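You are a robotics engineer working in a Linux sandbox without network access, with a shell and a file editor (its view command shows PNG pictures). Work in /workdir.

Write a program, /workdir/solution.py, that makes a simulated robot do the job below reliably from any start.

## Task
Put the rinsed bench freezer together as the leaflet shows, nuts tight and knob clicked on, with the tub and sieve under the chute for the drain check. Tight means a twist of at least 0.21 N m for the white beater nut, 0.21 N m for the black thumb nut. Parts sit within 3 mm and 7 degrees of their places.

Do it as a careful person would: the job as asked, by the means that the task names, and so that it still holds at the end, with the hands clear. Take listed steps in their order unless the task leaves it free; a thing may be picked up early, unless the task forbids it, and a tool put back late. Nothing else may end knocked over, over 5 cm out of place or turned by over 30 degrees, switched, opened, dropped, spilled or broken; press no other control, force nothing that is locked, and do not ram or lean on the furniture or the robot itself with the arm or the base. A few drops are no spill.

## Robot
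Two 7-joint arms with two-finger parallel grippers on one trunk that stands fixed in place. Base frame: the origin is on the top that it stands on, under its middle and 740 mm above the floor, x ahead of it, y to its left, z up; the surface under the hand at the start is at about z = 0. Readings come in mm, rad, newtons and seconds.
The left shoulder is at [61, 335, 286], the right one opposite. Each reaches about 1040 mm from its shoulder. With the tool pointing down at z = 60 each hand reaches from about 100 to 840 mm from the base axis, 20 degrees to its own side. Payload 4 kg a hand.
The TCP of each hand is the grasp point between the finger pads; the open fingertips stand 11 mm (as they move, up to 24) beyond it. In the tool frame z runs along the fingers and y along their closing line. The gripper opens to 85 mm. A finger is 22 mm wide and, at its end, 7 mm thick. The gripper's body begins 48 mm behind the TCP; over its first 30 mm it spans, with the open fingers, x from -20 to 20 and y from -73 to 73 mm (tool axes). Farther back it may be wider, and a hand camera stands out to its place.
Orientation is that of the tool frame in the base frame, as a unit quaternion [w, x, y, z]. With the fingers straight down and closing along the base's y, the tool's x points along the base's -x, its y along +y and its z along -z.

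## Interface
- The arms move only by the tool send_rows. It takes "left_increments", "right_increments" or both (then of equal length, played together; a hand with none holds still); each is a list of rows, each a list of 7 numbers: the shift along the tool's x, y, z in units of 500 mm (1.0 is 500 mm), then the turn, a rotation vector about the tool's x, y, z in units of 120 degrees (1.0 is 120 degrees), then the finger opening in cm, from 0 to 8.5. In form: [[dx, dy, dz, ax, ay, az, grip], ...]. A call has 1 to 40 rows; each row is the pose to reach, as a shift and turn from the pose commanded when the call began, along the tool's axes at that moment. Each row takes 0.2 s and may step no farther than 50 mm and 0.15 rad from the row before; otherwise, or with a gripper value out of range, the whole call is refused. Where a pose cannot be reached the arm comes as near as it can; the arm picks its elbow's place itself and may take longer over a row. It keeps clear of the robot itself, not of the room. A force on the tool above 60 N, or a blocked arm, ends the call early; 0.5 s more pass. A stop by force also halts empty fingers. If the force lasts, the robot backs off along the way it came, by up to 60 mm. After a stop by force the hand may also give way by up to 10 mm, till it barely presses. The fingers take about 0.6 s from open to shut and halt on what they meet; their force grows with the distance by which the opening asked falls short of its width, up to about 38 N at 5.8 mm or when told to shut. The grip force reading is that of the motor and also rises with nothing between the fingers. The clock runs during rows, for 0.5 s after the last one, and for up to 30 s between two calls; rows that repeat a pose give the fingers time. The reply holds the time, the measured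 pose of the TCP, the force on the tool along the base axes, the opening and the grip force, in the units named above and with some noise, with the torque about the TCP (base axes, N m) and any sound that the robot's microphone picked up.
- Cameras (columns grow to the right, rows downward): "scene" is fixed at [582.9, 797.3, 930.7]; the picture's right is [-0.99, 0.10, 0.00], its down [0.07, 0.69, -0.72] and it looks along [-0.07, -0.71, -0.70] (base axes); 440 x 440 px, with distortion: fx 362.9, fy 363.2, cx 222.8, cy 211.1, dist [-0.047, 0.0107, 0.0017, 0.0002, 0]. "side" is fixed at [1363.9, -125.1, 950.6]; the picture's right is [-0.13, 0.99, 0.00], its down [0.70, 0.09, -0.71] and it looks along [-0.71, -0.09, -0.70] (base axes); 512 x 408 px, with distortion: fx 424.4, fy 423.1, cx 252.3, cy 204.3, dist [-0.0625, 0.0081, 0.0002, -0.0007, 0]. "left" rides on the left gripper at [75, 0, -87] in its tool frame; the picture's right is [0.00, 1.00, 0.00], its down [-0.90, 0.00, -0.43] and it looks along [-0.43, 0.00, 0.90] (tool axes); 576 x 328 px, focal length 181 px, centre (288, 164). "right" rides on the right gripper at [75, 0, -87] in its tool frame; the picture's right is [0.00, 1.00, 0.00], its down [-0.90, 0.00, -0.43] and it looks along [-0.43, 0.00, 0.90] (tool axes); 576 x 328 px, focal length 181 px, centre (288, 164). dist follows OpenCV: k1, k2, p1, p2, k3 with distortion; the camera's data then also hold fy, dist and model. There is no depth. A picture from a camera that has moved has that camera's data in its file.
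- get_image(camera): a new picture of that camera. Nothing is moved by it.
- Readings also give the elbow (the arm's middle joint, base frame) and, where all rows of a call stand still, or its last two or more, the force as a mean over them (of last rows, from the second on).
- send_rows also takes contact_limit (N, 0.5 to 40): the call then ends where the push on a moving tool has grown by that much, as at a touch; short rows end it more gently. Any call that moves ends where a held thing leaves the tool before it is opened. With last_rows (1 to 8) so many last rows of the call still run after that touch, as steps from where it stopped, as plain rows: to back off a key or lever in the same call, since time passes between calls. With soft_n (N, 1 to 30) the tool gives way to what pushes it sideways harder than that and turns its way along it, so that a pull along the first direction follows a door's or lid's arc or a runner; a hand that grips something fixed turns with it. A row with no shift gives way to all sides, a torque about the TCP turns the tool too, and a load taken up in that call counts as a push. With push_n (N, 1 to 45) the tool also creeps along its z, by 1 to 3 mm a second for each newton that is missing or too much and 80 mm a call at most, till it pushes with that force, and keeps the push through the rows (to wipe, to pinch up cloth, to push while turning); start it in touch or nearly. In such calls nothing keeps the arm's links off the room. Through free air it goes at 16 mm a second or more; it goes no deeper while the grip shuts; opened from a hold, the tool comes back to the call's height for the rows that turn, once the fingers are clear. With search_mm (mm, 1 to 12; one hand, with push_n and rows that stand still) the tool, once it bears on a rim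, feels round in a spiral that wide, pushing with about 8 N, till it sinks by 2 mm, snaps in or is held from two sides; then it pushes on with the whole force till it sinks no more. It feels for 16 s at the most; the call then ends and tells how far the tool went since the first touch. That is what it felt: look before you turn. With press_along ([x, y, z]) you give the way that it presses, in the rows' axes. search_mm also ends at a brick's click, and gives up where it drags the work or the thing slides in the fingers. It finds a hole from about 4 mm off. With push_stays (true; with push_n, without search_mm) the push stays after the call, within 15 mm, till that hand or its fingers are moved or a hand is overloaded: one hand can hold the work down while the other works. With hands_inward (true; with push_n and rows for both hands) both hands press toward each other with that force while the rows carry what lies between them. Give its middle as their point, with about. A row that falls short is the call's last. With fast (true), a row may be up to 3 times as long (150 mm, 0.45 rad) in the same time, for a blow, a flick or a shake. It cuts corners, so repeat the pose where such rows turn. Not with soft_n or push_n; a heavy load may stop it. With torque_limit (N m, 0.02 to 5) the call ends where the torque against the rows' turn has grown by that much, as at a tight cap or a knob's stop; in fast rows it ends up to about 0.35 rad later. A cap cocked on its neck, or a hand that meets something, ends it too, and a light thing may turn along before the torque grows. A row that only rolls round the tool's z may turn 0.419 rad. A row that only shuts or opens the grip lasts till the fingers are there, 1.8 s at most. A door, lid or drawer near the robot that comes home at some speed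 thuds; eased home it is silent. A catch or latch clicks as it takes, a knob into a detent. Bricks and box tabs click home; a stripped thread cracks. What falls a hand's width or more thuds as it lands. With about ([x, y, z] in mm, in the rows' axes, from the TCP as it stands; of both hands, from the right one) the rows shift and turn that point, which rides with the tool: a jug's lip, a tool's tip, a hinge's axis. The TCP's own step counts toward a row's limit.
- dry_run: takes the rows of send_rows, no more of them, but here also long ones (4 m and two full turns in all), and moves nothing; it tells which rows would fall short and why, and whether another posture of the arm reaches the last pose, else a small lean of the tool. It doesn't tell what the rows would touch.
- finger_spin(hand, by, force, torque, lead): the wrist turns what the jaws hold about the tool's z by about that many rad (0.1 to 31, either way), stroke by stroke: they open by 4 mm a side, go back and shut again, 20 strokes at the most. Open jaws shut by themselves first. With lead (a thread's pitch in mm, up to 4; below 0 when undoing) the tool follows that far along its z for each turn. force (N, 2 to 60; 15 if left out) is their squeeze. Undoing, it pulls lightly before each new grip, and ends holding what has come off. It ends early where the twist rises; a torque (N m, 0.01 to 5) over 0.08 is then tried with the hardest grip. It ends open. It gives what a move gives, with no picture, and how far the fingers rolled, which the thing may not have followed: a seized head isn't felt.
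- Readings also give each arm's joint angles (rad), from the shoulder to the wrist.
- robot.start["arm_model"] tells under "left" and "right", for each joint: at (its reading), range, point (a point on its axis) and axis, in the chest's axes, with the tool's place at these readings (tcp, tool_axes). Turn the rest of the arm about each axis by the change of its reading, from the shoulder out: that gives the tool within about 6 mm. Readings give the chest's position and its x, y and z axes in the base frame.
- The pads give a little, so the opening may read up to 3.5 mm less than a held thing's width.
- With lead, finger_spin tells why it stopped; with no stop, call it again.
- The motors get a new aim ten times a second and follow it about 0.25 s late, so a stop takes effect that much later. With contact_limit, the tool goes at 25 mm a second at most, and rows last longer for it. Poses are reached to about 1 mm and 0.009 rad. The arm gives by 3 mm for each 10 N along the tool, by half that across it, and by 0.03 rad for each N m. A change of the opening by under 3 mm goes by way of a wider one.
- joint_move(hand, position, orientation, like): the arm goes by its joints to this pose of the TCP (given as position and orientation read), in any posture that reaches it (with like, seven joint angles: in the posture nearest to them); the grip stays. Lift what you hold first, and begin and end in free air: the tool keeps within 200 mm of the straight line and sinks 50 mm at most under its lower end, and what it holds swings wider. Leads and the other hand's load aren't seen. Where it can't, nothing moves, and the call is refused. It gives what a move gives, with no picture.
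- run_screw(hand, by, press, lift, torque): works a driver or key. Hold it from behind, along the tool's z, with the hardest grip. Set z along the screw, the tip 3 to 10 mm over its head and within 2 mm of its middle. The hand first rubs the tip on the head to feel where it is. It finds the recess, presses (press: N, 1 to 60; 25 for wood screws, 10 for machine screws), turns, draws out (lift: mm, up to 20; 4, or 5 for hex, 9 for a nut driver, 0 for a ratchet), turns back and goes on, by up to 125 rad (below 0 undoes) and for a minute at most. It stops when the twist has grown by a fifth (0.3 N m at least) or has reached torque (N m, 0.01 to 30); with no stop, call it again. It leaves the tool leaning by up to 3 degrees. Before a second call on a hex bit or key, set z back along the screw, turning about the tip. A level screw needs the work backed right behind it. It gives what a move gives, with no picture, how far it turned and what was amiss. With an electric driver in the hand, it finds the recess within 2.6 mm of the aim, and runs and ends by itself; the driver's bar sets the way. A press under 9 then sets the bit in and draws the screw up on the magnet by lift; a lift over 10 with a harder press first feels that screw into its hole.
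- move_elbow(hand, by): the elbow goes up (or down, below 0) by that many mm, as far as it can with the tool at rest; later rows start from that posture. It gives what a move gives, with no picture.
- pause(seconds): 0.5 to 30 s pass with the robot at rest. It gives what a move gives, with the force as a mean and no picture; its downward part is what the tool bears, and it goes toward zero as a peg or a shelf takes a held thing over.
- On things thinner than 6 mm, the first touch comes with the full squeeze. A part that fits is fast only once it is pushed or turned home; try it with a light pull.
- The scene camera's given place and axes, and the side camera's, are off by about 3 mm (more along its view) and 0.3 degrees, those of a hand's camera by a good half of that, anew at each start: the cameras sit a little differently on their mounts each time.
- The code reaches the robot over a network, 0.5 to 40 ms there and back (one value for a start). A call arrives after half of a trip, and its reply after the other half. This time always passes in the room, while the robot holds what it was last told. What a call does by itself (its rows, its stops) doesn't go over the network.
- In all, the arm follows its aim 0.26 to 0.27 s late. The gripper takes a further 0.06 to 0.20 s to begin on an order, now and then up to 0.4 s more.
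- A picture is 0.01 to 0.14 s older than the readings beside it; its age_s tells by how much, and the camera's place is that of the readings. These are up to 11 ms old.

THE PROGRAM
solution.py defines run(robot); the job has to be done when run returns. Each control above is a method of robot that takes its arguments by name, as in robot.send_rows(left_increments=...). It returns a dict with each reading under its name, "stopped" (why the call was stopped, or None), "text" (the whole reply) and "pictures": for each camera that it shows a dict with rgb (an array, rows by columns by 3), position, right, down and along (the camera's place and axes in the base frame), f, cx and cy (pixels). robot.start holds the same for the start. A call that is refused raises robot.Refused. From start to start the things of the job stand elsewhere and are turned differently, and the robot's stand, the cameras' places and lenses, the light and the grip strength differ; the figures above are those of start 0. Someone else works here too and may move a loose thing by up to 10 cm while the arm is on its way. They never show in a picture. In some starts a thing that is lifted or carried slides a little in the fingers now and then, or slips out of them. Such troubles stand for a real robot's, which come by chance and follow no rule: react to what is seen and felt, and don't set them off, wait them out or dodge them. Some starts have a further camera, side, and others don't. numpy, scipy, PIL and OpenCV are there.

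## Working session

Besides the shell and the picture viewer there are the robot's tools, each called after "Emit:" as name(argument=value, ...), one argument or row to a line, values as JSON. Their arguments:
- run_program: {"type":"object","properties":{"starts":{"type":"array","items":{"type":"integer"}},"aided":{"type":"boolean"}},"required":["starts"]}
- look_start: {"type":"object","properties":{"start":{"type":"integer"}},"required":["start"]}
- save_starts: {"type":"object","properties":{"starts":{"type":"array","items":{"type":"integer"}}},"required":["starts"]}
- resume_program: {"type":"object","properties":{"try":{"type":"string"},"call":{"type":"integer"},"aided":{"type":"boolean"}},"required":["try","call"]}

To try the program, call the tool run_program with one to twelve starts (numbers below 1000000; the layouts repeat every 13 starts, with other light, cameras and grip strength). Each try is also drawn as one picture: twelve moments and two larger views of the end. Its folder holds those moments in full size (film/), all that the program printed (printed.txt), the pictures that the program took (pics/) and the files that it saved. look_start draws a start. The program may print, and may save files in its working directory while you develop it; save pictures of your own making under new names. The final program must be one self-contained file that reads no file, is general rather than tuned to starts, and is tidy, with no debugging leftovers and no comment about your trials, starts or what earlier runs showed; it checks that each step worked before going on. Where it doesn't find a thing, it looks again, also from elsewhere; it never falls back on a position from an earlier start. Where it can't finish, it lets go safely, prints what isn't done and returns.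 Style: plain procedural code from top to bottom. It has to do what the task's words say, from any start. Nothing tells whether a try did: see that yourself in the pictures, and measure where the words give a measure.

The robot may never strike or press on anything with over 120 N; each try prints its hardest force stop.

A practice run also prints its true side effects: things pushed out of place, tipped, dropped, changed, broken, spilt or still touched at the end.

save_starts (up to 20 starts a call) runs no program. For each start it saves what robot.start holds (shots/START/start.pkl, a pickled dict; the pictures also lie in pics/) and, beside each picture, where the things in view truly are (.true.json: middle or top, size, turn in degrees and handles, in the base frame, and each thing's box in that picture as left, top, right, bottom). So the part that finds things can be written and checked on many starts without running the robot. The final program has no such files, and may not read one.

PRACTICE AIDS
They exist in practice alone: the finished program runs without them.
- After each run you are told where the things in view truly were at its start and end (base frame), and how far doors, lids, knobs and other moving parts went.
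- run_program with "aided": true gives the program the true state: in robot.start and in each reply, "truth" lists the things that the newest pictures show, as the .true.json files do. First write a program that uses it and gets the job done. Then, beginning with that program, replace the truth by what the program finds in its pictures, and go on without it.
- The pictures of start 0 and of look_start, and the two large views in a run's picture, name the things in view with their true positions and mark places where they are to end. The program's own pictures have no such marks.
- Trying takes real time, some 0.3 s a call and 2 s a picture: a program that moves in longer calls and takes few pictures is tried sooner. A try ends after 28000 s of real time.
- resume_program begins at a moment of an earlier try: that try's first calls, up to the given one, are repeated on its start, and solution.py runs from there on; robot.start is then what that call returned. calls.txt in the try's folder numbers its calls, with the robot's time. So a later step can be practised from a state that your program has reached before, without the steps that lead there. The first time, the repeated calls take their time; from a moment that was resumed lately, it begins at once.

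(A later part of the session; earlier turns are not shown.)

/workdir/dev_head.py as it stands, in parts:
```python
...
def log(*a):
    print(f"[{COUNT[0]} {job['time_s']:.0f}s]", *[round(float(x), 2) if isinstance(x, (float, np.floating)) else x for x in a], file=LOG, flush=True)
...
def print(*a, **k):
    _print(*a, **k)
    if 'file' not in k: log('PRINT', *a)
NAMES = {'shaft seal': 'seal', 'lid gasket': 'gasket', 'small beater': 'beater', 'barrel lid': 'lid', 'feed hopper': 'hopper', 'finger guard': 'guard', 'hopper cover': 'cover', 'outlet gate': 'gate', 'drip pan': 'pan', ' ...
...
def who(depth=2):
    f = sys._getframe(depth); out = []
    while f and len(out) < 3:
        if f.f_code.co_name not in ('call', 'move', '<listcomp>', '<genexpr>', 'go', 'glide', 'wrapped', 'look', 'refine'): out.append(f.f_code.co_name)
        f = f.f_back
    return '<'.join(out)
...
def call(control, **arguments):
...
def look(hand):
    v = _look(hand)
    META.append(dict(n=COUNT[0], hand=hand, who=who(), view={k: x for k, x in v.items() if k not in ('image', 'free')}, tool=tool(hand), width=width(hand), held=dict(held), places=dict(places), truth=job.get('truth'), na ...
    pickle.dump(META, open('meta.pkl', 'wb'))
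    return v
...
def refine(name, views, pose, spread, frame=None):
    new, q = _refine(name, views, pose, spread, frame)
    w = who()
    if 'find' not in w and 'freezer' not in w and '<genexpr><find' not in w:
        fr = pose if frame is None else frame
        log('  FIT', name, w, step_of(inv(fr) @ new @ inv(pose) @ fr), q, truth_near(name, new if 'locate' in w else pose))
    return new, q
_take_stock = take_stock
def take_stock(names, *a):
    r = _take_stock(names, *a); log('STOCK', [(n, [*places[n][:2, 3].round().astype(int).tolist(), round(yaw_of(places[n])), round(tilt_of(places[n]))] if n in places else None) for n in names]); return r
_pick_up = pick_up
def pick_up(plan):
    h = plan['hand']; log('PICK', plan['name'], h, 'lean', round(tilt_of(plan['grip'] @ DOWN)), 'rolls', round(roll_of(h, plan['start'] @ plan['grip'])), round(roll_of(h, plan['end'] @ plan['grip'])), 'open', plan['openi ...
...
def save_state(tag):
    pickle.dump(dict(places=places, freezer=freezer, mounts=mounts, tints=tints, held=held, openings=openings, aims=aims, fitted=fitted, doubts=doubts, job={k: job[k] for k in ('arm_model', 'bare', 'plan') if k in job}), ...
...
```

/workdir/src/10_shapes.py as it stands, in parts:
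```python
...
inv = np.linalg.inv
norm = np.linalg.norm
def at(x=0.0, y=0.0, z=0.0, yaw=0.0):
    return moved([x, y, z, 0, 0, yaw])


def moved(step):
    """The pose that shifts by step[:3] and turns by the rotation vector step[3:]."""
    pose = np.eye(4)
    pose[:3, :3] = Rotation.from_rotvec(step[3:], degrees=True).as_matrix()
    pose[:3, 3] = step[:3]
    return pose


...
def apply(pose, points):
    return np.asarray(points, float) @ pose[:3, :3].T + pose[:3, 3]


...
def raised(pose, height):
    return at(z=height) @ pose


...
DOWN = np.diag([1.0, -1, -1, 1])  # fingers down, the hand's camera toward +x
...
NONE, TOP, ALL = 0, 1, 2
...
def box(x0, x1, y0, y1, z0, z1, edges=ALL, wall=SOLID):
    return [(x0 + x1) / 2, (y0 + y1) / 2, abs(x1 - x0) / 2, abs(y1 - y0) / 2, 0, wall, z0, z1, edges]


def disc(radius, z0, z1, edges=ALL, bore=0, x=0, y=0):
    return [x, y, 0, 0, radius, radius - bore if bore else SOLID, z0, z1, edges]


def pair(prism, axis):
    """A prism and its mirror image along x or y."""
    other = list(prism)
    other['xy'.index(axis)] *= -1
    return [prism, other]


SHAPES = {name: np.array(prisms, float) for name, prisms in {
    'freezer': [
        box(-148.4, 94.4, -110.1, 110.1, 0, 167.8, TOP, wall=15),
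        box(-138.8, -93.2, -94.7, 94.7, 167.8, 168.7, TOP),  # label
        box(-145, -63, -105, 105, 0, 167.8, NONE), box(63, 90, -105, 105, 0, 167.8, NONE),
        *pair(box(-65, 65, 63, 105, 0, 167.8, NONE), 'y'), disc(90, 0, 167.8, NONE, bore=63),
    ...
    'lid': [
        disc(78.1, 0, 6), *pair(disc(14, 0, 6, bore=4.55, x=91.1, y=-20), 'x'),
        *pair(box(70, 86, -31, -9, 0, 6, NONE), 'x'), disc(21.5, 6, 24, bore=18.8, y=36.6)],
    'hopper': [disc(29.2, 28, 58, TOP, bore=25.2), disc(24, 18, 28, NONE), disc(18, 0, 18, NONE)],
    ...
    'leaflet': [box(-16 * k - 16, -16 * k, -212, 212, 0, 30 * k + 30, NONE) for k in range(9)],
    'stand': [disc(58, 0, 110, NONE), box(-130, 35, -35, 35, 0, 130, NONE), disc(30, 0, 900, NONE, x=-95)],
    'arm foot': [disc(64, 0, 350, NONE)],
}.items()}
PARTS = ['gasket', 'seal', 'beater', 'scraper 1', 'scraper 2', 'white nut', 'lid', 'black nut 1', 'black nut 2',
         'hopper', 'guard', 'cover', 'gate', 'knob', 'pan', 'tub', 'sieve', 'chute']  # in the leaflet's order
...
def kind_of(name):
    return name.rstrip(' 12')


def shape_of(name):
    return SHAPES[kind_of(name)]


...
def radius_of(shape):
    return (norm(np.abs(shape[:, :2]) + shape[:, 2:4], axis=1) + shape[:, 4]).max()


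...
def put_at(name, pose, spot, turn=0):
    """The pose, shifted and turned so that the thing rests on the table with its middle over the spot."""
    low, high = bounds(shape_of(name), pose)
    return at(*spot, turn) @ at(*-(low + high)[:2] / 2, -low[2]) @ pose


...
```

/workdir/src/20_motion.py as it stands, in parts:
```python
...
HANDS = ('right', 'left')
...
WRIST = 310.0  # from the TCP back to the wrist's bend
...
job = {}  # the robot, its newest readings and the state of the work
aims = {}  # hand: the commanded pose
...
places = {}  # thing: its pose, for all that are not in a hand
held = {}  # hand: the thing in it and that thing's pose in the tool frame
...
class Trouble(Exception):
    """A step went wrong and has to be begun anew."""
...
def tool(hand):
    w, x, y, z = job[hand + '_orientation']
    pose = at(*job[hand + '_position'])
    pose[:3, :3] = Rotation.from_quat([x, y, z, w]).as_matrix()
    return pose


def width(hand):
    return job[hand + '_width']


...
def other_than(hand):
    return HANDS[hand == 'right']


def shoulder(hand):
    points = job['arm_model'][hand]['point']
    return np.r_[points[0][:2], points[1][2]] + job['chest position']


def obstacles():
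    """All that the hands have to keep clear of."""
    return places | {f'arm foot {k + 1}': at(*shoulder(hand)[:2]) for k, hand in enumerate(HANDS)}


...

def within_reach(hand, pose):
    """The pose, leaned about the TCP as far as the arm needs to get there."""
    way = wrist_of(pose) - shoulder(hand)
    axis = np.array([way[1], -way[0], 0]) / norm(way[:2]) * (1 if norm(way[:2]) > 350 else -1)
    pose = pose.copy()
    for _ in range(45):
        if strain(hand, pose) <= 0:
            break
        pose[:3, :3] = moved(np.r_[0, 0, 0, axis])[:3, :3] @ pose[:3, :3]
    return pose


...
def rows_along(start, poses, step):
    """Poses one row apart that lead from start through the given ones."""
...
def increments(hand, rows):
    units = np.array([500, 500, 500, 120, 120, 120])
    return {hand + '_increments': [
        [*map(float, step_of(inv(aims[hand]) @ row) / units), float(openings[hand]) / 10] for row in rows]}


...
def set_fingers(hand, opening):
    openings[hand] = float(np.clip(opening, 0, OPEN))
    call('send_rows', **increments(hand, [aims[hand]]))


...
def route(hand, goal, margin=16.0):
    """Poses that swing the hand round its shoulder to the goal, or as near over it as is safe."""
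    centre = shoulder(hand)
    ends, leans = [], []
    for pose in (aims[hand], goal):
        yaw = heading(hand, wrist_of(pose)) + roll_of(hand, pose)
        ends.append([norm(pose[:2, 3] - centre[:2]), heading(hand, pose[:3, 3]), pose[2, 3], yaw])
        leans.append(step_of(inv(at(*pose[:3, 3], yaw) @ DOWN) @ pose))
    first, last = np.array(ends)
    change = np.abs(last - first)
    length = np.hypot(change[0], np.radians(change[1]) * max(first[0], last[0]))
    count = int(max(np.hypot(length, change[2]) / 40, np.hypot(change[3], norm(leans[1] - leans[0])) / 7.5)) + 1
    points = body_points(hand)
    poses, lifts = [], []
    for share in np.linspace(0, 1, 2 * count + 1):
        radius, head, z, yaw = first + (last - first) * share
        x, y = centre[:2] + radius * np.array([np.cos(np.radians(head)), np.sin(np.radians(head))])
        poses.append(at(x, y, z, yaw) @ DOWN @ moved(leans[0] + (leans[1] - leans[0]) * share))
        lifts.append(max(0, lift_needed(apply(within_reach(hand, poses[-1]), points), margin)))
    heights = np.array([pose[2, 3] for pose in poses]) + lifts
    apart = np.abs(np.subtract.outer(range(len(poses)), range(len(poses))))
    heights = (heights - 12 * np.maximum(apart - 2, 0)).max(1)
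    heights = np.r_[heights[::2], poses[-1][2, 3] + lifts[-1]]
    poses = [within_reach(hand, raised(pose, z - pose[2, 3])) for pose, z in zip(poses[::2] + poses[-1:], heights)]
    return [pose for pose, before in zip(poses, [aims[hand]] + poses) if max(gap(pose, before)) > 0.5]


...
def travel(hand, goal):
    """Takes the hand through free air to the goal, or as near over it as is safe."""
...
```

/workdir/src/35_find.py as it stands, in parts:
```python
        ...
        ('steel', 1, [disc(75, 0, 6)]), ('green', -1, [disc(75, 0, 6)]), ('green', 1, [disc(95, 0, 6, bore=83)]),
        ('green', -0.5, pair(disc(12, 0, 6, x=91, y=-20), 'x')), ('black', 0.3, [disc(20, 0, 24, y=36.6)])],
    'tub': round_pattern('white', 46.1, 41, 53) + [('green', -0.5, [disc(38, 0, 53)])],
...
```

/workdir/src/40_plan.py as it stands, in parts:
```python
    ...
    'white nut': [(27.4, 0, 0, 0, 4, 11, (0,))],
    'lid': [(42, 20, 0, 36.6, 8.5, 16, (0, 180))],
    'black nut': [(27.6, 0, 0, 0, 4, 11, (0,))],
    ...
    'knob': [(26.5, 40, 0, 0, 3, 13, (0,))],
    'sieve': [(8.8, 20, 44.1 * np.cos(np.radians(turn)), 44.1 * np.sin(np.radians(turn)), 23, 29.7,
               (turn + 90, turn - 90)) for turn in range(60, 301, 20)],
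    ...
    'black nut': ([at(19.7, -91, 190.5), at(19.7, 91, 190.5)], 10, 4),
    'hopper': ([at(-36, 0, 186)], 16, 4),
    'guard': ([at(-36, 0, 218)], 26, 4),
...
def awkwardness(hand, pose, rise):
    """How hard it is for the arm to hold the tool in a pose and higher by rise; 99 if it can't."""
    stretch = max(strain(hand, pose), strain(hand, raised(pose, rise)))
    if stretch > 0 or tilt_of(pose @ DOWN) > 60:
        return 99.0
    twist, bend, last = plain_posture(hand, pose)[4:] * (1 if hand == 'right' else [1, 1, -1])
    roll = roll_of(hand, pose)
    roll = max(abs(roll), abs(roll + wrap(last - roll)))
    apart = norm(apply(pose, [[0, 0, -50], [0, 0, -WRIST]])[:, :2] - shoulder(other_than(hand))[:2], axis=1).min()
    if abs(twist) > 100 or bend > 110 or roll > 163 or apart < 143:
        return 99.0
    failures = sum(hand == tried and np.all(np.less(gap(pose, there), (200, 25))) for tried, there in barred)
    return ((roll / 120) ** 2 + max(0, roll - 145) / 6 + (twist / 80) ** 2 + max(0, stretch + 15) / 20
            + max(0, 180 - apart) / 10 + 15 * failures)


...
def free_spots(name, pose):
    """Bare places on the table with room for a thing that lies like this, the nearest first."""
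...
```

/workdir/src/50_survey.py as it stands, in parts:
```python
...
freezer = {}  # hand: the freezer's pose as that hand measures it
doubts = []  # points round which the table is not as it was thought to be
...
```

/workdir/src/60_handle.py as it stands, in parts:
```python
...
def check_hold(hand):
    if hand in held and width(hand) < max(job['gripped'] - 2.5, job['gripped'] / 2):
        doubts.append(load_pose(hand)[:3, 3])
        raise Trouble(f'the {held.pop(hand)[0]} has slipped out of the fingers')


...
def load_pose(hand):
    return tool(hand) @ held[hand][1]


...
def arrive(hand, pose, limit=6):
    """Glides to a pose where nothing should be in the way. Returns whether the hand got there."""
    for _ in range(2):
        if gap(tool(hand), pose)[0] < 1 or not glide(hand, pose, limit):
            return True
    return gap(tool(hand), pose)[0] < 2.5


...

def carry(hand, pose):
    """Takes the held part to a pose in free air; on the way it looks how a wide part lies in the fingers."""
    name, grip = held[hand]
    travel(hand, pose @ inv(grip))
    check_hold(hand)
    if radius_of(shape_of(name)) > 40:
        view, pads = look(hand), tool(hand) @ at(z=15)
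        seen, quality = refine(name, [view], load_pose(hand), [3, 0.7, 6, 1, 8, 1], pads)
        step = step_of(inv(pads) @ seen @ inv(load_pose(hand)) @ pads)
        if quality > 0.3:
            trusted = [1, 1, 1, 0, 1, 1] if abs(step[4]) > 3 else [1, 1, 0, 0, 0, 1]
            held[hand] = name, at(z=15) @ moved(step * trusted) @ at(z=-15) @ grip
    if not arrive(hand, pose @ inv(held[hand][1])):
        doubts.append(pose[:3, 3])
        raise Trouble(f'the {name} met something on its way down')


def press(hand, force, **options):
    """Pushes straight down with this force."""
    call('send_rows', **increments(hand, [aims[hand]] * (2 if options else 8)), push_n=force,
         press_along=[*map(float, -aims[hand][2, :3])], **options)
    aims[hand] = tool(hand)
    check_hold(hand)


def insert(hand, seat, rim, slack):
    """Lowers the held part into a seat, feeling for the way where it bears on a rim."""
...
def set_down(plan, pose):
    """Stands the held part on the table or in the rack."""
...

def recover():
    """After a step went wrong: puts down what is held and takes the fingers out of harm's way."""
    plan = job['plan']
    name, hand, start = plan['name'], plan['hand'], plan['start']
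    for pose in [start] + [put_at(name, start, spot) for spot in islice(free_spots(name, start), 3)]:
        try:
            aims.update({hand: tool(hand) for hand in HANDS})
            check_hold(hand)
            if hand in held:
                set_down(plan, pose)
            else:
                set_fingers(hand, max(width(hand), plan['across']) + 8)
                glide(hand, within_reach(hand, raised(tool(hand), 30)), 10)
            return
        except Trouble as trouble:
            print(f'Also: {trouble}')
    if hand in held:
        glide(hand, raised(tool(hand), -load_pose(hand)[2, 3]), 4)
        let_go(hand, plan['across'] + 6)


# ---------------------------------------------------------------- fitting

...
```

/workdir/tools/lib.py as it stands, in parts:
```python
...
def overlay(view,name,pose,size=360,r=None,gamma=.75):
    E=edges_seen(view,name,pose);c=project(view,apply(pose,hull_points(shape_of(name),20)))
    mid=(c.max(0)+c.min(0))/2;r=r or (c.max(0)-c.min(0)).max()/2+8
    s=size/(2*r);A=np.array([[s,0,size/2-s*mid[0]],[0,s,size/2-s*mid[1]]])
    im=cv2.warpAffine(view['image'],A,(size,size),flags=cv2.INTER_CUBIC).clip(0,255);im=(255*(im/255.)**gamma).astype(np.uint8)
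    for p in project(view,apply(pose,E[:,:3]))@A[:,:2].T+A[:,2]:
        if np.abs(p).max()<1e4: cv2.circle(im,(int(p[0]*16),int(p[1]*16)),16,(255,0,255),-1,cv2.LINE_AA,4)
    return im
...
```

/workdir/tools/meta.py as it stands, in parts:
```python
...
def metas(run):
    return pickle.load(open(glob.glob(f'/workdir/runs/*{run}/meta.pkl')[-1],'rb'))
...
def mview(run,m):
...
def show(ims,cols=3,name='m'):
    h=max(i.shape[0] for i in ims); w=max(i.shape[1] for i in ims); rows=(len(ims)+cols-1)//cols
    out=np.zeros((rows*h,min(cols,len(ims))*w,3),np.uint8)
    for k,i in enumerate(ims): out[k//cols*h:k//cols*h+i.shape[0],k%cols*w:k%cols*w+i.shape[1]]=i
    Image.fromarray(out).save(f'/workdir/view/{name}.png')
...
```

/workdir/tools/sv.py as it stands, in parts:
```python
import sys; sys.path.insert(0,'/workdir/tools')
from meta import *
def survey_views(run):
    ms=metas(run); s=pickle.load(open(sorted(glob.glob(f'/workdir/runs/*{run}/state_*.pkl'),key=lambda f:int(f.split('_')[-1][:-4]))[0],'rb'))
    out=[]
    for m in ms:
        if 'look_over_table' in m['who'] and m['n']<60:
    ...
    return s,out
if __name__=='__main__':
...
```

```bash
cd /workdir; ls tools; grep -h "held thing left" runs/015*/log.txt | grep -v PRINT | grep -v "pick_up<pick" | sed 's/.*stopped in row/row/' | cut -c1-8 | tr '\n' ' '; cat > tools/refit.py <<'E'
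# refits chosen numbers of a shape on recorded close views
import sys; sys.path.insert(0,'/workdir/tools')
from meta import *
def samples(name, runs, what):
    out=[]
    for run in runs:
        for m in metas(run):
            if m['name']==name and any(w in m['who'] for w in what):
                P = m['tool']@m['held'][m['hand']][1] if m['hand'] in m['held'] else m['places'].get(name)
                if P is not None: out.append((m,mview(run,m),P))
    return out
if __name__=='__main__':
    S=samples('lid',[f'024_start{n}' for n in (33,36,38,41)],['locate','carry'])
    ims=[]
    for m,v,P in S[:8]:
        places.clear(); places.update({k:p for k,p in m['places'].items() if k!='lid'})
        P,q=refine('lid',[v],P,[3,3,0.5,0.5,0.5,3]); print(m['who'],q)
        ims.append(overlay(v,'lid',P,480))
    show(ims[:4],2)
E
python3 tools/refit.py
```

```text
ev.py
fits.py
geo.py
ins.py
kept.py
lib.py
lib0.py
meas.py
meta.py
montage.py
plan2.py
remap.py
sv.py
row 3 (r row 12 ( row 9 (r row 12 ( row 14 ( row 7 (r row 10 ( row 7 (r row 14 ( look_closely<locate<pick_up 0.4806204958983342
carry<insert<install 0.6028128620978775
look_closely<locate<pick_up 0.5097552230872328
carry<insert<install 0.5860229858211038
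look_closely<locate<pick_up 0.5171624734394258
carry<insert<install 0.5436114581256558
look_closely<locate<pick_up 0.5548157447762171
carry<insert<install 0.6266319866476298
```

View /workdir/view/m.png

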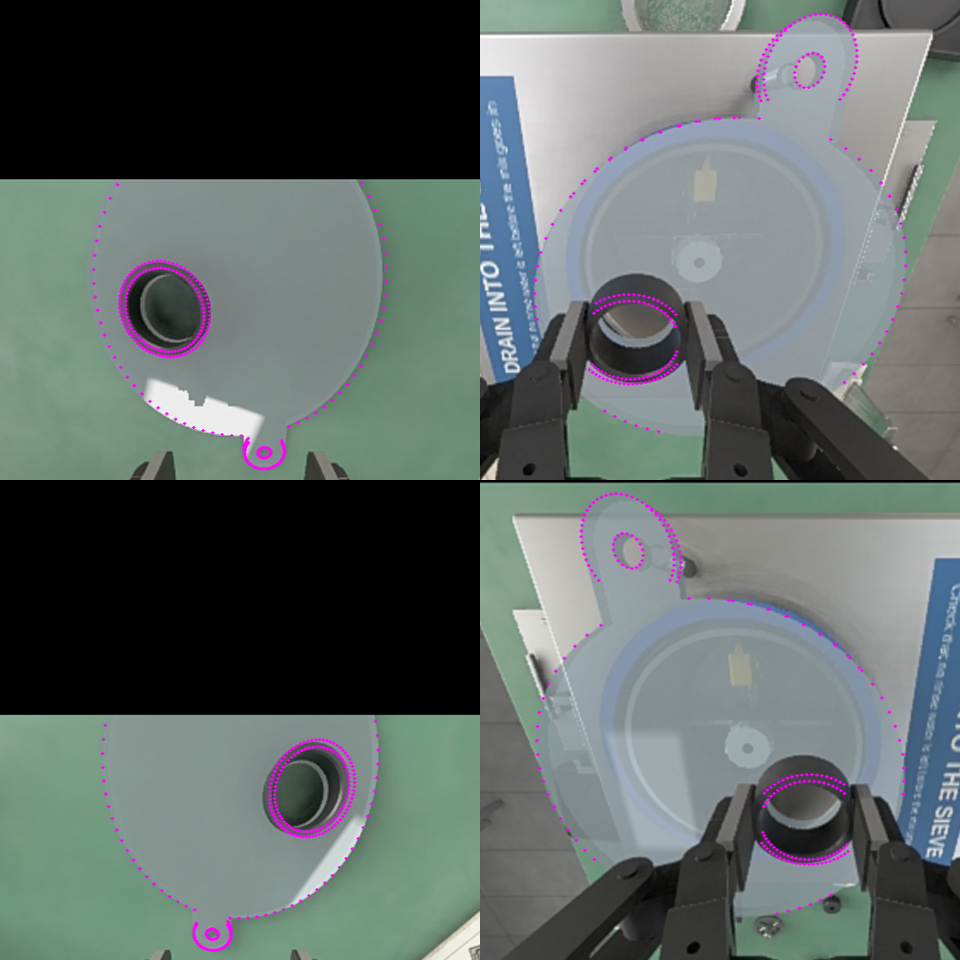

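```bash
cd /workdir; nproc; cat > /tmp/r.py <<'E'
import sys; sys.path.insert(0,'/workdir/tools')
from refit import *
from multiprocessing import Pool
S=samples('lid',[f'024_start{n}' for n in (33,34,36,38,41,42,44)],['locate','carry<insert'])
def shape(p):
    R,h,er,eb,ex,ey,sr,sb,sy,sh=p
    return np.array([disc(R, 0, h), *pair(disc(er, 0, h, bore=eb, x=ex, y=ey), 'x'),*pair(box(70, 86, -31, -9, 0, h, NONE), 'x'), disc(sr, h, sh, bore=sb, y=sy)],float)
def score(p):
    SHAPES['lid']=shape(p); qs=[]
    for m,v,P in S:
        places.clear(); places.update({k:p for k,p in m['places'].items() if k!='lid'})
        qs.append(refine('lid',[v],P,[3,3,0.5,0.5,0.5,2])[1])
    return np.mean(qs)
p=np.array([78.1,6,14,4.55,91.1,-20,21.5,18.8,36.6,24])
with Pool(4) as pool:
    for rnd,step in enumerate((1,0.5,0.3)):
        for k in (8,9,6,7,0,1,2,3,4,5):
            c=[p+np.eye(10)[k]*d*step for d in (-2,-1,0,1,2)]
            s=pool.map(score,c); p=c[int(np.argmax(s))]
        print(p,max(s),flush=True)
E
time timeout 550 python3 /tmp/r.py
```

```text
2
[ 78.1    6.    14.     4.55  91.1  -20.    21.5   16.8   34.6   22.  ] 0.6891259576648675
[ 78.1    5.5   14.     4.55  91.1  -20.5   21.    16.8   34.1   22.  ] 0.7212883089145743
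[ 78.1    5.8   14.     4.55  91.1  -21.1   21.    16.8   34.4   22.6 ] 0.7321991971681572
real	2m23.067s
user	4m36.816s
sys	0m4.666s
```

```bash
cd /workdir; cp -r src src_v2; python3 - <<'E'
import re
def sub(f,a,b,n=1):
    s=open(f).read(); assert s.count(a)>=1,(f,a); open(f,'w').write(s.replace(a,b) if n==0 else s.replace(a,b,n))
f='src/10_shapes.py'
sub(f,"""        disc(78.1, 0, 6), *pair(disc(14, 0, 6, bore=4.55, x=91.1, y=-20), 'x'),
        *pair(box(70, 86, -31, -9, 0, 6, NONE), 'x'), disc(21.5, 6, 24, bore=18.8, y=36.6)],""",
"""        disc(78.1, 0, 6), *pair(disc(14, 0, 6, bore=4.55, x=91.1, y=-20.5), 'x'),
        *pair(box(70, 86, -31, -9, 0, 6, NONE), 'x'), disc(21, 6, 22.5, bore=16.8, y=34.6)],""")
sub(f,"""box(-130, 35, -35, 35, 0, 130, NONE), disc(30, 0, 900, NONE, x=-95)],
""","""box(-130, 35, -35, 35, 0, 130, NONE)],
    'mast': [disc(42, 0, 900, NONE)],
""")
f='src/35_find.py'
sub(f,"disc(20, 0, 24, y=36.6)","disc(20, 0, 22, y=34.6)")
f='src/40_plan.py'
sub(f,"0, 36.6, 8.5, 16,","0, 34.6, 8.5, 15.5,",0)
sub(f,"at(-36, 0,","at(-35, 0,",0)
sub(f,"[(8.8, 20, 44.1 * np.cos(np.radians(turn)), 44.1 * np.sin(np.radians(turn)), 23, 29.7,","[(13.5, 20, 42 * np.cos(np.radians(turn)), 42 * np.sin(np.radians(turn)), 23, 29.7,")
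sub(f,"""    apart = norm(apply(pose, [[0, 0, -50], [0, 0, -WRIST]])[:, :2] - shoulder(other_than(hand))[:2], axis=1).min()
    if abs(twist) > 100 or bend > 110 or roll > 163 or apart < 143:""","""    if abs(twist) > 100 or bend > 110 or roll > 163 or crowding(hand, pose) > 0:""")
sub(f,"max(0, 180 - apart) / 10","max(0, crowding(hand, pose) + 35) / 10")
f='src/20_motion.py'
sub(f,"""    return places | {f'arm foot {k + 1}': at(*shoulder(hand)[:2]) for k, hand in enumerate(HANDS)}
""","""    feet = {f'arm foot {k + 1}': at(*shoulder(hand)[:2]) for k, hand in enumerate(HANDS)}
    return places | feet | {'mast': at(-95)}
""")
sub(f,"""def within_reach(hand, pose):""","""def crowding(hand, pose):
    \"\"\"By how many mm the gripper, its camera or the wrist comes too near to the other arm's foot.\"\"\"
    points = apply(pose, [[0, 0, -50], [70, 0, -125], [0, 0, -WRIST]])
    return 143 - norm(points[:, :2] - shoulder(other_than(hand))[:2], axis=1).min()


def within_reach(hand, pose):""")
sub(f,"""        poses.append(at(x, y, z, yaw) @ DOWN @ moved(leans[0] + (leans[1] - leans[0]) * share))
""","""        pose = at(x, y, z, yaw) @ DOWN @ moved(leans[0] + (leans[1] - leans[0]) * share)
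        away = [x, y] - shoulder(other_than(hand))[:2]
        poses.append(at(*away / norm(away) * max(0, crowding(hand, pose))) @ pose)
""")
f='src/60_handle.py'
s=open(f).read()
a=s.index('def carry('); b=s.index('def press(')
s=s[:a]+'''def sight(hand):
    """Looks how the held part lies in the fingers, where it may have slid or swung."""
    name, grip = held[hand]
    view, pads = look(hand), tool(hand) @ at(z=15)
    fits = [refine(name, [view], load_pose(hand), [2, 0.7, 0.7, 0.3, 0.3, 1], pads)]
    for swing in (0, -12, 12):
        start = pads @ moved([0, 0, 0, 0, swing, 0]) @ inv(pads) @ load_pose(hand)
        pose, quality = refine(name, [view], start, [4, 0.7, 7, 1, 8, 1], pads)
        fits.append((pose, quality - 0.1))
    pose, quality = max(fits, key=lambda fit: fit[1])
    if quality > 0.3 and radius_of(shape_of(name)) > 40:
        held[hand] = name, inv(tool(hand)) @ pose


def carry(hand, pose):
    """Takes the held part to a pose in free air."""
    name, grip = held[hand]
    travel(hand, pose @ inv(grip))
    check_hold(hand)
    sight(hand)
    if not arrive(hand, pose @ inv(held[hand][1])):
        doubts.append(pose[:3, 3])
        raise Trouble(f'the {name} met something on its way down')


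'''+s[b:]
a=s.index('def recover('); b=s.index('# ---------------------------------------------------------------- fitting')
s=s[:a]+'''def recover():
    """After a step went wrong: puts down what is held and takes the fingers out of harm's way."""
    plan = job['plan']
    name, hand, start = plan['name'], plan['hand'], plan['start']
    aims.update({hand: tool(hand) for hand in HANDS})
    for pose in [start] + [put_at(name, start, spot) for spot in islice(free_spots(name, start), 3)]:
        try:
            check_hold(hand)
            if hand in held:
                return set_down(plan, pose)
        except Trouble as trouble:
            print(f'Also: {trouble}')
    if hand in held:
        move(hand, raised(aims[hand], -load_pose(hand)[2, 3]), contact_limit=4)
        doubts.append(load_pose(hand)[:3, 3])
        del held[hand]
    set_fingers(hand, max(width(hand), plan['across']) + 8)
    move(hand, within_reach(hand, raised(aims[hand], 30)), contact_limit=10)


'''+s[b:]
open(f,'w').write(s)
E
cat >> dev_head.py <<'E'

DROP = 0.0
DROPPED = set()
_move = move
def move(hand, *poses, step=48.0, **options):
    if DROP and hand in held and who().startswith('travel<carry<insert') and held[hand][0] not in DROPPED:
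        name = held[hand][0]; DROPPED.add(name)
        rng = np.random.default_rng(int(abs(job['robot'].start['right_joint angles'][0] * 1e3 + job['robot'].start['left_position'][0] * 10)) * 100 + PARTS.index(name))
        if rng.random() < DROP:
            rows = rows_along(aims[hand], poses, step)[:38]
            k = int(rng.integers(0, len(rows)))
            rows = (rows + [rows[-1]] * 2)[:k + 3]
            inc = increments(hand, rows)
            for r in inc[hand + '_increments'][k:]: r[6] = min(8.5, (width(hand) + 14) / 10)
            log('DROP', name, 'row', k, 'of', len(rows_along(aims[hand], poses, step)), (rows[k] @ held[hand][1])[:3, 3], 'in freezer', (inv(freezer[hand]) @ rows[k] @ held[hand][1])[:3, 3])
            call('send_rows', **inc); aims[hand] = tool(hand); set_fingers(hand, 0); save_state('drop ' + name)
            return 'the held thing left the tool'
    return _move(hand, *poses, step=step, **options)
NEEDS = {'beater': ['scraper 1', 'scraper 2', 'white nut'], 'lid': ['black nut 1', 'black nut 2', 'hopper', 'guard', 'cover'], 'hopper': ['guard', 'cover'], 'gate': ['knob'], 'pan': ['tub', 'sieve'], 'tub': ['sieve']}
SKIP = set()
_fit2 = fit
def fit(name):
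    if name in SKIP: return
    try: _fit2(name)
    except Stuck as trouble:
        if not DROP: raise
        print('STUCK', trouble); SKIP.update(NEEDS.get(name, []))
        if 'plan' in job: recover()
E
python3 - <<'E'
s=open('/workdir/dev_head.py').read()
s=s.replace("""    r = _take_stock(names, *a); log('STOCK',""","""    r = _take_stock(names, *a)
    for n in (a[3] if len(a) > 3 else ()): log('TRUTH', n, [(t['centre'], t['tilt'], t['yaw']) for t in job.get('truth') or [] if NAMES.get(t['name']) == kind_of(n)])
    log('STOCK',""")
s=s.replace("'look', 'refine'):","'look', 'refine', 'wrap2'):")
open('/workdir/dev_head.py','w').write(s)
E
cat opt.py; printf '\nSKIP_SPIN = True\nDROP = 0.45\n' > optd.py; ./mk.sh optd.py; cat tools/remap.py | head -40; ls -d runs/009* | tr '\n' ' '
```

```text
SKIP_SPIN = True
import sys; sys.path.insert(0,'/workdir/tools')
import lib
from sv import *
def desc(p): return 'NONE' if p is None else f"{p['hand'][0]}{tilt_of(p['grip']@DOWN):.0f} c{p['cost']:.0f}"
rec={}
_fl,_fr=lib.find_loose,lib.find_racked
def fl(name,*a):
    r=_fl(name,*a); rec[name]=sorted(r,key=lambda f:-2*f[1]-f[2]); return r
def fr(name,*a):
    r=_fr(name,*a); rec[name]=sorted(r,key=lambda f:-2*f[1]-f[2]); return r
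lib.find_loose,lib.find_racked=fl,fr
for d in sys.argv[1:]:
    n=int(d.split('start')[1]); job.update(pickle.load(open(f'/workdir/shots/{n%13}/start.pkl','rb')))
    s,views=survey_views(d); places.clear(); fitted.clear(); tints.clear(); freezer.update(s['freezer']); places.update({k:s['places'][k] for k in ('stand','freezer')}); rec.clear()
    map_table(views); T=truth_of(n%13)
    bad=[k for k in PARTS if k not in places or 'black' not in k and min((norm(places[k][:2,3]-T[o][:2,3]) for o in T if kind_of(o)==kind_of(k)),default=0)>6]
    weak=sorted((round(r[0][1]+r[0][2],2),round(r[0][1],2),k) for k,r in rec.items() if r)[:3]
    out=[]
    for name in PARTS:
        if name not in places: continue
        t=time.time(); s=name+':'
        for o in lying_on(name):
            p=plan_aside(o); s+=f' [{o} aside {desc(p)} {p and p["end"][:2,3].round()}]'; places[o]=p['end']
        p=plan_fitting(name,places[name])
        if p is None:
            p=plan_aside(name); s+=f' [aside {desc(p)} {p and p["end"][:2,3].round()}]'
            if p: places[name]=p['end']; p=plan_fitting(name,places[name])
        if p is None or '[' in s or p['cost']>7 or time.time()-t>3: out.append(s+desc(p)+(f' ({time.time()-t:.0f}s)' if time.time()-t>2 else ''))
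        if p: places[name]=p['end']; fitted[name]=p
    print('==',d,'bad',bad,'weak',[(float(a),float(b),c) for a,b,c in weak],' | '.join(out),flush=True)
runs/009_start0 runs/009_start1 runs/009_start3 runs/009_start4 runs/009_start5 runs/009_start8 
```

```bash
cd /workdir; (timeout 560 python3 tools/remap.py 024_start3{3,4,5,6,7,8} > /tmp/a.txt 2>&1 &  timeout 560 python3 tools/remap.py 024_start{39,40,41,42,43,44} > /tmp/b.txt 2>&1; wait); cat /tmp/a.txt /tmp/b.txt | sed 's/weak \[.*)\] //'
```

```text
== 024_start33 bad [] black nut 2: [aside l0 c0 [476. 200.]]r0 c0
== 024_start34 bad [] 
== 024_start35 bad [] 
== 024_start36 bad [] black nut 2: [aside l0 c0 [615.   1.]]r0 c0
== 024_start37 bad [] gasket: [beater aside r0 c0 [ 524. -810.]]r0 c5 | chute: [aside l20 c4 [225. -38.]]r20 c3 (14s)
== 024_start38 bad [] seal:r0 c9
== 024_start39 bad [] black nut 1: [aside l30 c4 [183. 167.]]r0 c0 (2s)
== 024_start40 bad [] gasket: [beater aside r0 c1 [ 566. -810.]]r0 c5 | black nut 2: [aside l0 c0 [376. 290.]]r0 c0
== 024_start41 bad [] sieve: [aside r0 c1 [290.  25.]]r0 c1 (8s) | chute: [aside r0 c0 [448. 156.]]r20 c3 (3s)
== 024_start42 bad [] gasket: [beater aside r0 c0 [ 545. -810.]]r0 c5 (2s) | sieve: [aside r0 c1 [319.  -0.]]r0 c1 (8s)
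== 024_start43 bad [] black nut 1: [aside l30 c4 [-43. 173.]]r0 c0 | black nut 2: [aside l30 c4 [267. 313.]]r0 c0 (4s) | guard: [aside l40 c5 [267. 303.]]r0 c5 (9s) | knob: [aside l40 c6 [247. 303.]]r0 c0 (3s)
== 024_start44 bad [] gasket: [beater aside r0 c0 [ 505. -489.]]r0 c5 | chute: [aside l20 c7 [ 100. -132.]]r20 c3 (6s)
```

Emit:
run_program(
  starts=[33,34,35,36,37,38,39,40,41,42,43,44],
  aided=true,
)

```text
start 33: the program ran to its end; ended at 1814 s after 922 calls; force stops 0; side effects: sf nut on the floor; picture: runs/025_start33/film.png
truly, at the start (base frame, mm): shaft seal middle [611.0, -371.0, 6.0], turned 7.0 degrees; lid gasket middle [313.0, -439.0, 5.0], turned 115.0 degrees; small beater middle [490.0, -466.0, 26.0], turned 151.0 degrees; scraper middle [589.0, -625.0, 41.0], turned 83.0 degrees; scraper middle [596.0, -572.0, 41.0], turned 83.0 degrees; barrel lid middle [383.0, -685.0, 12.0], turned 20.0 degrees; feed hopper middle [236.0, 12.0, 29.0], turned -137.0 degrees; finger guard middle [267.0, 187.0, 11.0], turned -34.0 degrees; hopper cover middle [405.0, 219.0, 13.0], turned 166.0 degrees; outlet gate middle [604.0, -509.0, 58.0], turned 83.0 degrees; drip pan middle [560.0, -69.0, 10.0], turned 83.0 degrees; drain tub middle [580.0, 75.0, 27.0], turned 61.0 degrees; small sieve middle [364.0, -52.0, 18.0], turned 73.0 degrees; outlet chute middle [371.0, 101.0, 14.0], turned 121.0 degrees; white beater nut middle [608.0, -430.0, 9.0], turned -30.0 degrees; black thumb nut middle [608.0, 207.0, 9.0], turned -106.0 degrees
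truly, at the end (base frame, mm): shaft seal middle [355.0, -250.0, 101.0], turned 24.0 degrees; lid gasket middle [356.0, -251.0, 173.0], turned 145.0 degrees; small beater middle [355.0, -250.0, 124.0], turned -89.0 degrees; scraper middle [555.0, -420.0, 33.0], turned 85.0 degrees; scraper middle [356.0, -299.0, 135.0], turned -89.0 degrees; barrel lid middle [355.0, -250.0, 190.0], turned 90.0 degrees; feed hopper middle [278.0, 124.0, 26.0], turned -11.0 degrees; finger guard middle [267.0, 187.0, 11.0], turned -34.0 degrees; hopper cover middle [405.0, 219.0, 13.0], turned 166.0 degrees; outlet gate middle [509.0, -322.0, 12.0], turned -158.0 degrees; drip pan middle [548.0, -236.0, 28.0], turned 17.0 degrees; drain tub middle [580.0, 75.0, 27.0], turned 61.0 degrees; small sieve middle [358.0, -54.0, 18.0], turned 45.0 degrees; outlet chute middle [502.0, -250.0, 85.0], turned 90.0 degrees; white beater nut middle [355.0, -250.0, 165.0], turned 69.0 degrees; black thumb nut middle [1404.0, -87.0, -731.0], turned 170.0 degrees
Trying again: the right hand was stopped on its way: the held thing left the tool
Also: the scraper 2 has slipped out of the fingers
STUCK the scraper 2 is not to be seen
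Trying again: the right hand was stopped on its way: the held thing left the tool
Also: the lid has slipped out of the fingers
Trying again: the left hand was stopped on its way: the held thing left the tool
Also: the black nut 1 has slipped out of the fingers
STUCK the black nut 1 is not to be seen
Trying again: the left hand was stopped on its way: the held thing left the tool
Also: the black nut 2 has slipped out of the fingers
STUCK the black nut 2 is not to be seen
Trying again: the right hand was stopped on its way: the held thing left the tool
Also: the hopper has slipped out of the fingers
STUCK the hopper is not to be seen
Trying again: the right hand was stopped on its way: the held thing left the tool
Also: the gate has slipped out of the fingers
Trying again: the fingers did not shut on the gate as they should
Trying again: the fingers did not shut on the gate as they should
STUCK no grip gets the gate out from where it lies
Trying again: the right hand was stopped on its way: the held thing left the tool
Also: the pan has slipped out of the fingers
STUCK the pan is not to be seen
The freezer is put together.

start 34: the program ran to its end; ended at 1529 s after 755 calls; force stops 0; side effects: none; picture: runs/025_start34/film.png
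truly, at the start (base frame, mm): shaft seal middle [604.0, -451.0, 6.0], turned 83.0 degrees; lid gasket middle [340.0, -464.0, 5.0], turned 79.0 degrees; small beater middle [475.0, -414.0, 26.0], turned 117.0 degrees; scraper middle [575.0, -642.0, 41.0], turned 90.0 degrees; scraper middle [575.0, -588.0, 41.0], turned 90.0 degrees; barrel lid middle [404.0, -682.0, 12.0], turned -13.0 degrees; feed hopper middle [125.0, -161.0, 29.0], turned -111.0 degrees; finger guard middle [523.0, 199.0, 11.0], turned -173.0 degrees; hopper cover middle [311.0, 149.0, 13.0], turned -61.0 degrees; outlet gate middle [575.0, -525.0, 58.0], turned 90.0 degrees; drip pan middle [579.0, -92.0, 10.0], turned 87.0 degrees; drain tub middle [578.0, 57.0, 27.0], turned 97.0 degrees; small sieve middle [393.0, -29.0, 18.0], turned 99.0 degrees; outlet chute middle [471.0, 16.0, 14.0], turned 94.0 degrees; white beater nut middle [596.0, -366.0, 9.0], turned 52.0 degrees; black thumb nut middle [476.0, 108.0, 9.0], turned -47.0 degrees
truly, at the end (base frame, mm): shaft seal middle [355.0, -250.0, 101.0], turned 85.0 degrees; lid gasket middle [356.0, -251.0, 173.0], turned 119.0 degrees; small beater middle [355.0, -250.0, 124.0], turned -89.0 degrees; scraper middle [419.0, -339.0, 177.0], turned -121.0 degrees; scraper middle [357.0, -298.0, 135.0], turned -90.0 degrees; barrel lid middle [355.0, -249.0, 196.0], turned 90.0 degrees; feed hopper middle [90.0, -222.0, 29.0], turned -114.0 degrees; finger guard middle [523.0, 199.0, 11.0], turned -173.0 degrees; hopper cover middle [311.0, 149.0, 13.0], turned -61.0 degrees; outlet gate middle [524.0, -381.0, 5.0], turned 28.0 degrees; drip pan middle [548.0, -251.0, 14.0], turned 0.0 degrees; drain tub middle [550.0, -251.0, 35.0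], turned 68.0 degrees; small sieve middle [552.0, -215.0, 53.0], turned 86.0 degrees; outlet chute middle [449.0, -98.0, 25.0], turned -116.0 degrees; white beater nut middle [355.0, -250.0, 165.0], turned 158.0 degrees; black thumb nut middle [375.0, -159.0, 200.0], turned -63.0 degrees
Trying again: the fingers did not shut on the seal as they should
Trying again: the right hand was stopped on its way: the held thing left the tool
Also: the scraper 1 has slipped out of the fingers
STUCK the scraper 1 is not to be seen
Trying again: the right hand was stopped on its way: the held thing left the tool
Also: the black nut 2 has slipped out of the fingers
Trying again: the left hand was stopped on its way: the held thing left the tool
Also: the hopper has slipped out of the fingers
STUCK the hopper is not to be seen
Trying again: the right hand was stopped on its way: the held thing left the tool
Also: the gate has slipped out of the fingers
STUCK no grip gets the gate out from where it lies
Trying again: the right hand was stopped on its way: the held thing left the tool
Also: the tub has slipped out of the fingers
Trying again: the right hand was stopped on its way: the held thing left the tool
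Also: the chute has slipped out of the fingers
STUCK the chute is not to be seen
The freezer is put together.

start 35: the program ran to its end; ended at 1269 s after 684 calls; force stops 0; side effects: sf beater nut on the floor; picture: runs/025_start35/film.png
truly, at the start (base frame, mm): shaft seal middle [551.0, -348.0, 6.0], turned -23.0 degrees; lid gasket middle [323.0, -477.0, 5.0], turned 94.0 degrees; small beater middle [499.0, -460.0, 26.0], turned 146.0 degrees; scraper middle [549.0, -700.0, 41.0], turned 84.0 degrees; scraper middle [555.0, -647.0, 41.0], turned 84.0 degrees; barrel lid middle [389.0, -708.0, 12.0], turned 173.0 degrees; feed hopper middle [254.0, -70.0, 29.0], turned 121.0 degrees; finger guard middle [540.0, 283.0, 11.0], turned 113.0 degrees; hopper cover middle [405.0, 184.0, 13.0], turned -145.0 degrees; outlet gate middle [562.0, -583.0, 58.0], turned 84.0 degrees; drip pan middle [553.0, -94.0, 10.0], turned 90.0 degrees; drain tub middle [562.0, 63.0, 27.0], turned 72.0 degrees; small sieve middle [402.0, -20.0, 18.0], turned 94.0 degrees; outlet chute middle [326.0, 49.0, 14.0], turned 95.0 degrees; white beater nut middle [612.0, -407.0, 9.0], turned 7.0 degrees; black thumb nut middle [452.0, 259.0, 9.0], turned -111.0 degrees
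truly, at the end (base frame, mm): shaft seal middle [355.0, -250.0, 101.0], turned 82.0 degrees; lid gasket middle [355.0, -250.0, 173.0], turned 138.0 degrees; small beater middle [355.0, -250.0, 124.0], turned -90.0 degrees; scraper middle [356.0, -299.0, 135.0], turned -91.0 degrees; scraper middle [355.0, -202.0, 135.0], turned 90.0 degrees; barrel lid middle [355.0, -250.0, 190.0], turned 90.0 degrees; feed hopper middle [320.0, -250.0, 215.0], turned 76.0 degrees; finger guard middle [320.0, -250.0, 229.0], turned -7.0 degrees; hopper cover middle [354.0, -205.0, 197.0], turned 175.0 degrees; outlet gate middle [611.0, -423.0, 21.0], turned 180.0 degrees; drip pan middle [552.0, -242.0, 20.0], turned 3.0 degrees; drain tub middle [562.0, 63.0, 27.0], turned 72.0 degrees; small sieve middle [402.0, -20.0, 18.0], turned 94.0 degrees; outlet chute middle [502.0, -250.0, 85.0], turned 90.0 degrees; white beater nut middle [1156.0, -547.0, -727.0], turned 76.0 degrees; black thumb nut middle [375.0, -341.0, 200.0], turned -166.0 degrees
Trying again: the right hand was stopped on its way: the held thing left the tool
Also: the white nut has slipped out of the fingers
Trying again: the white nut is not where it was
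STUCK the white nut is not to be seen
Trying again: the right hand was stopped on its way: the held thing left the tool
Also: the lid has slipped out of the fingers
Trying again: the right hand was stopped on its way: the held thing left the tool
Also: the cover has slipped out of the fingers
STUCK the cover is not to be seen
Trying again: the right hand was stopped on its way: the held thing left the tool
Also: the gate has slipped out of the fingers
STUCK the gate is not to be seen
Trying again: the right hand was stopped on its way: the held thing left the tool
Also: the pan has slipped out of the fingers
STUCK the pan is not to be seen
The freezer is put together.

start 36: the program ran to its end; ended at 1689 s after 983 calls; force stops 0; side effects: none; picture: runs/025_start36/film.png
truly, at the start (base frame, mm): shaft seal middle [526.0, -362.0, 6.0], turned 150.0 degrees; lid gasket middle [318.0, -411.0, 5.0], turned 90.0 degrees; small beater middle [490.0, -469.0, 26.0], turned 141.0 degrees; scraper middle [587.0, -621.0, 41.0], turned 90.0 degrees; scraper middle [587.0, -567.0, 41.0], turned 90.0 degrees; barrel lid middle [399.0, -708.0, 12.0], turned 120.0 degrees; feed hopper middle [272.0, -41.0, 29.0], turned -134.0 degrees; finger guard middle [381.0, 142.0, 11.0], turned 89.0 degrees; hopper cover middle [293.0, 256.0, 13.0], turned -27.0 degrees; outlet gate middle [586.0, -504.0, 58.0], turned 90.0 degrees; drip pan middle [563.0, -100.0, 10.0], turned 82.0 degrees; drain tub middle [548.0, 50.0, 27.0], turned 93.0 degrees; small sieve middle [415.0, 7.0, 18.0], turned 85.0 degrees; outlet chute middle [506.0, 149.0, 14.0], turned 4.0 degrees; white beater nut middle [630.0, -228.0, 9.0], turned -160.0 degrees; black thumb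 nut middle [280.0, 80.0, 9.0], turned -60.0 degrees
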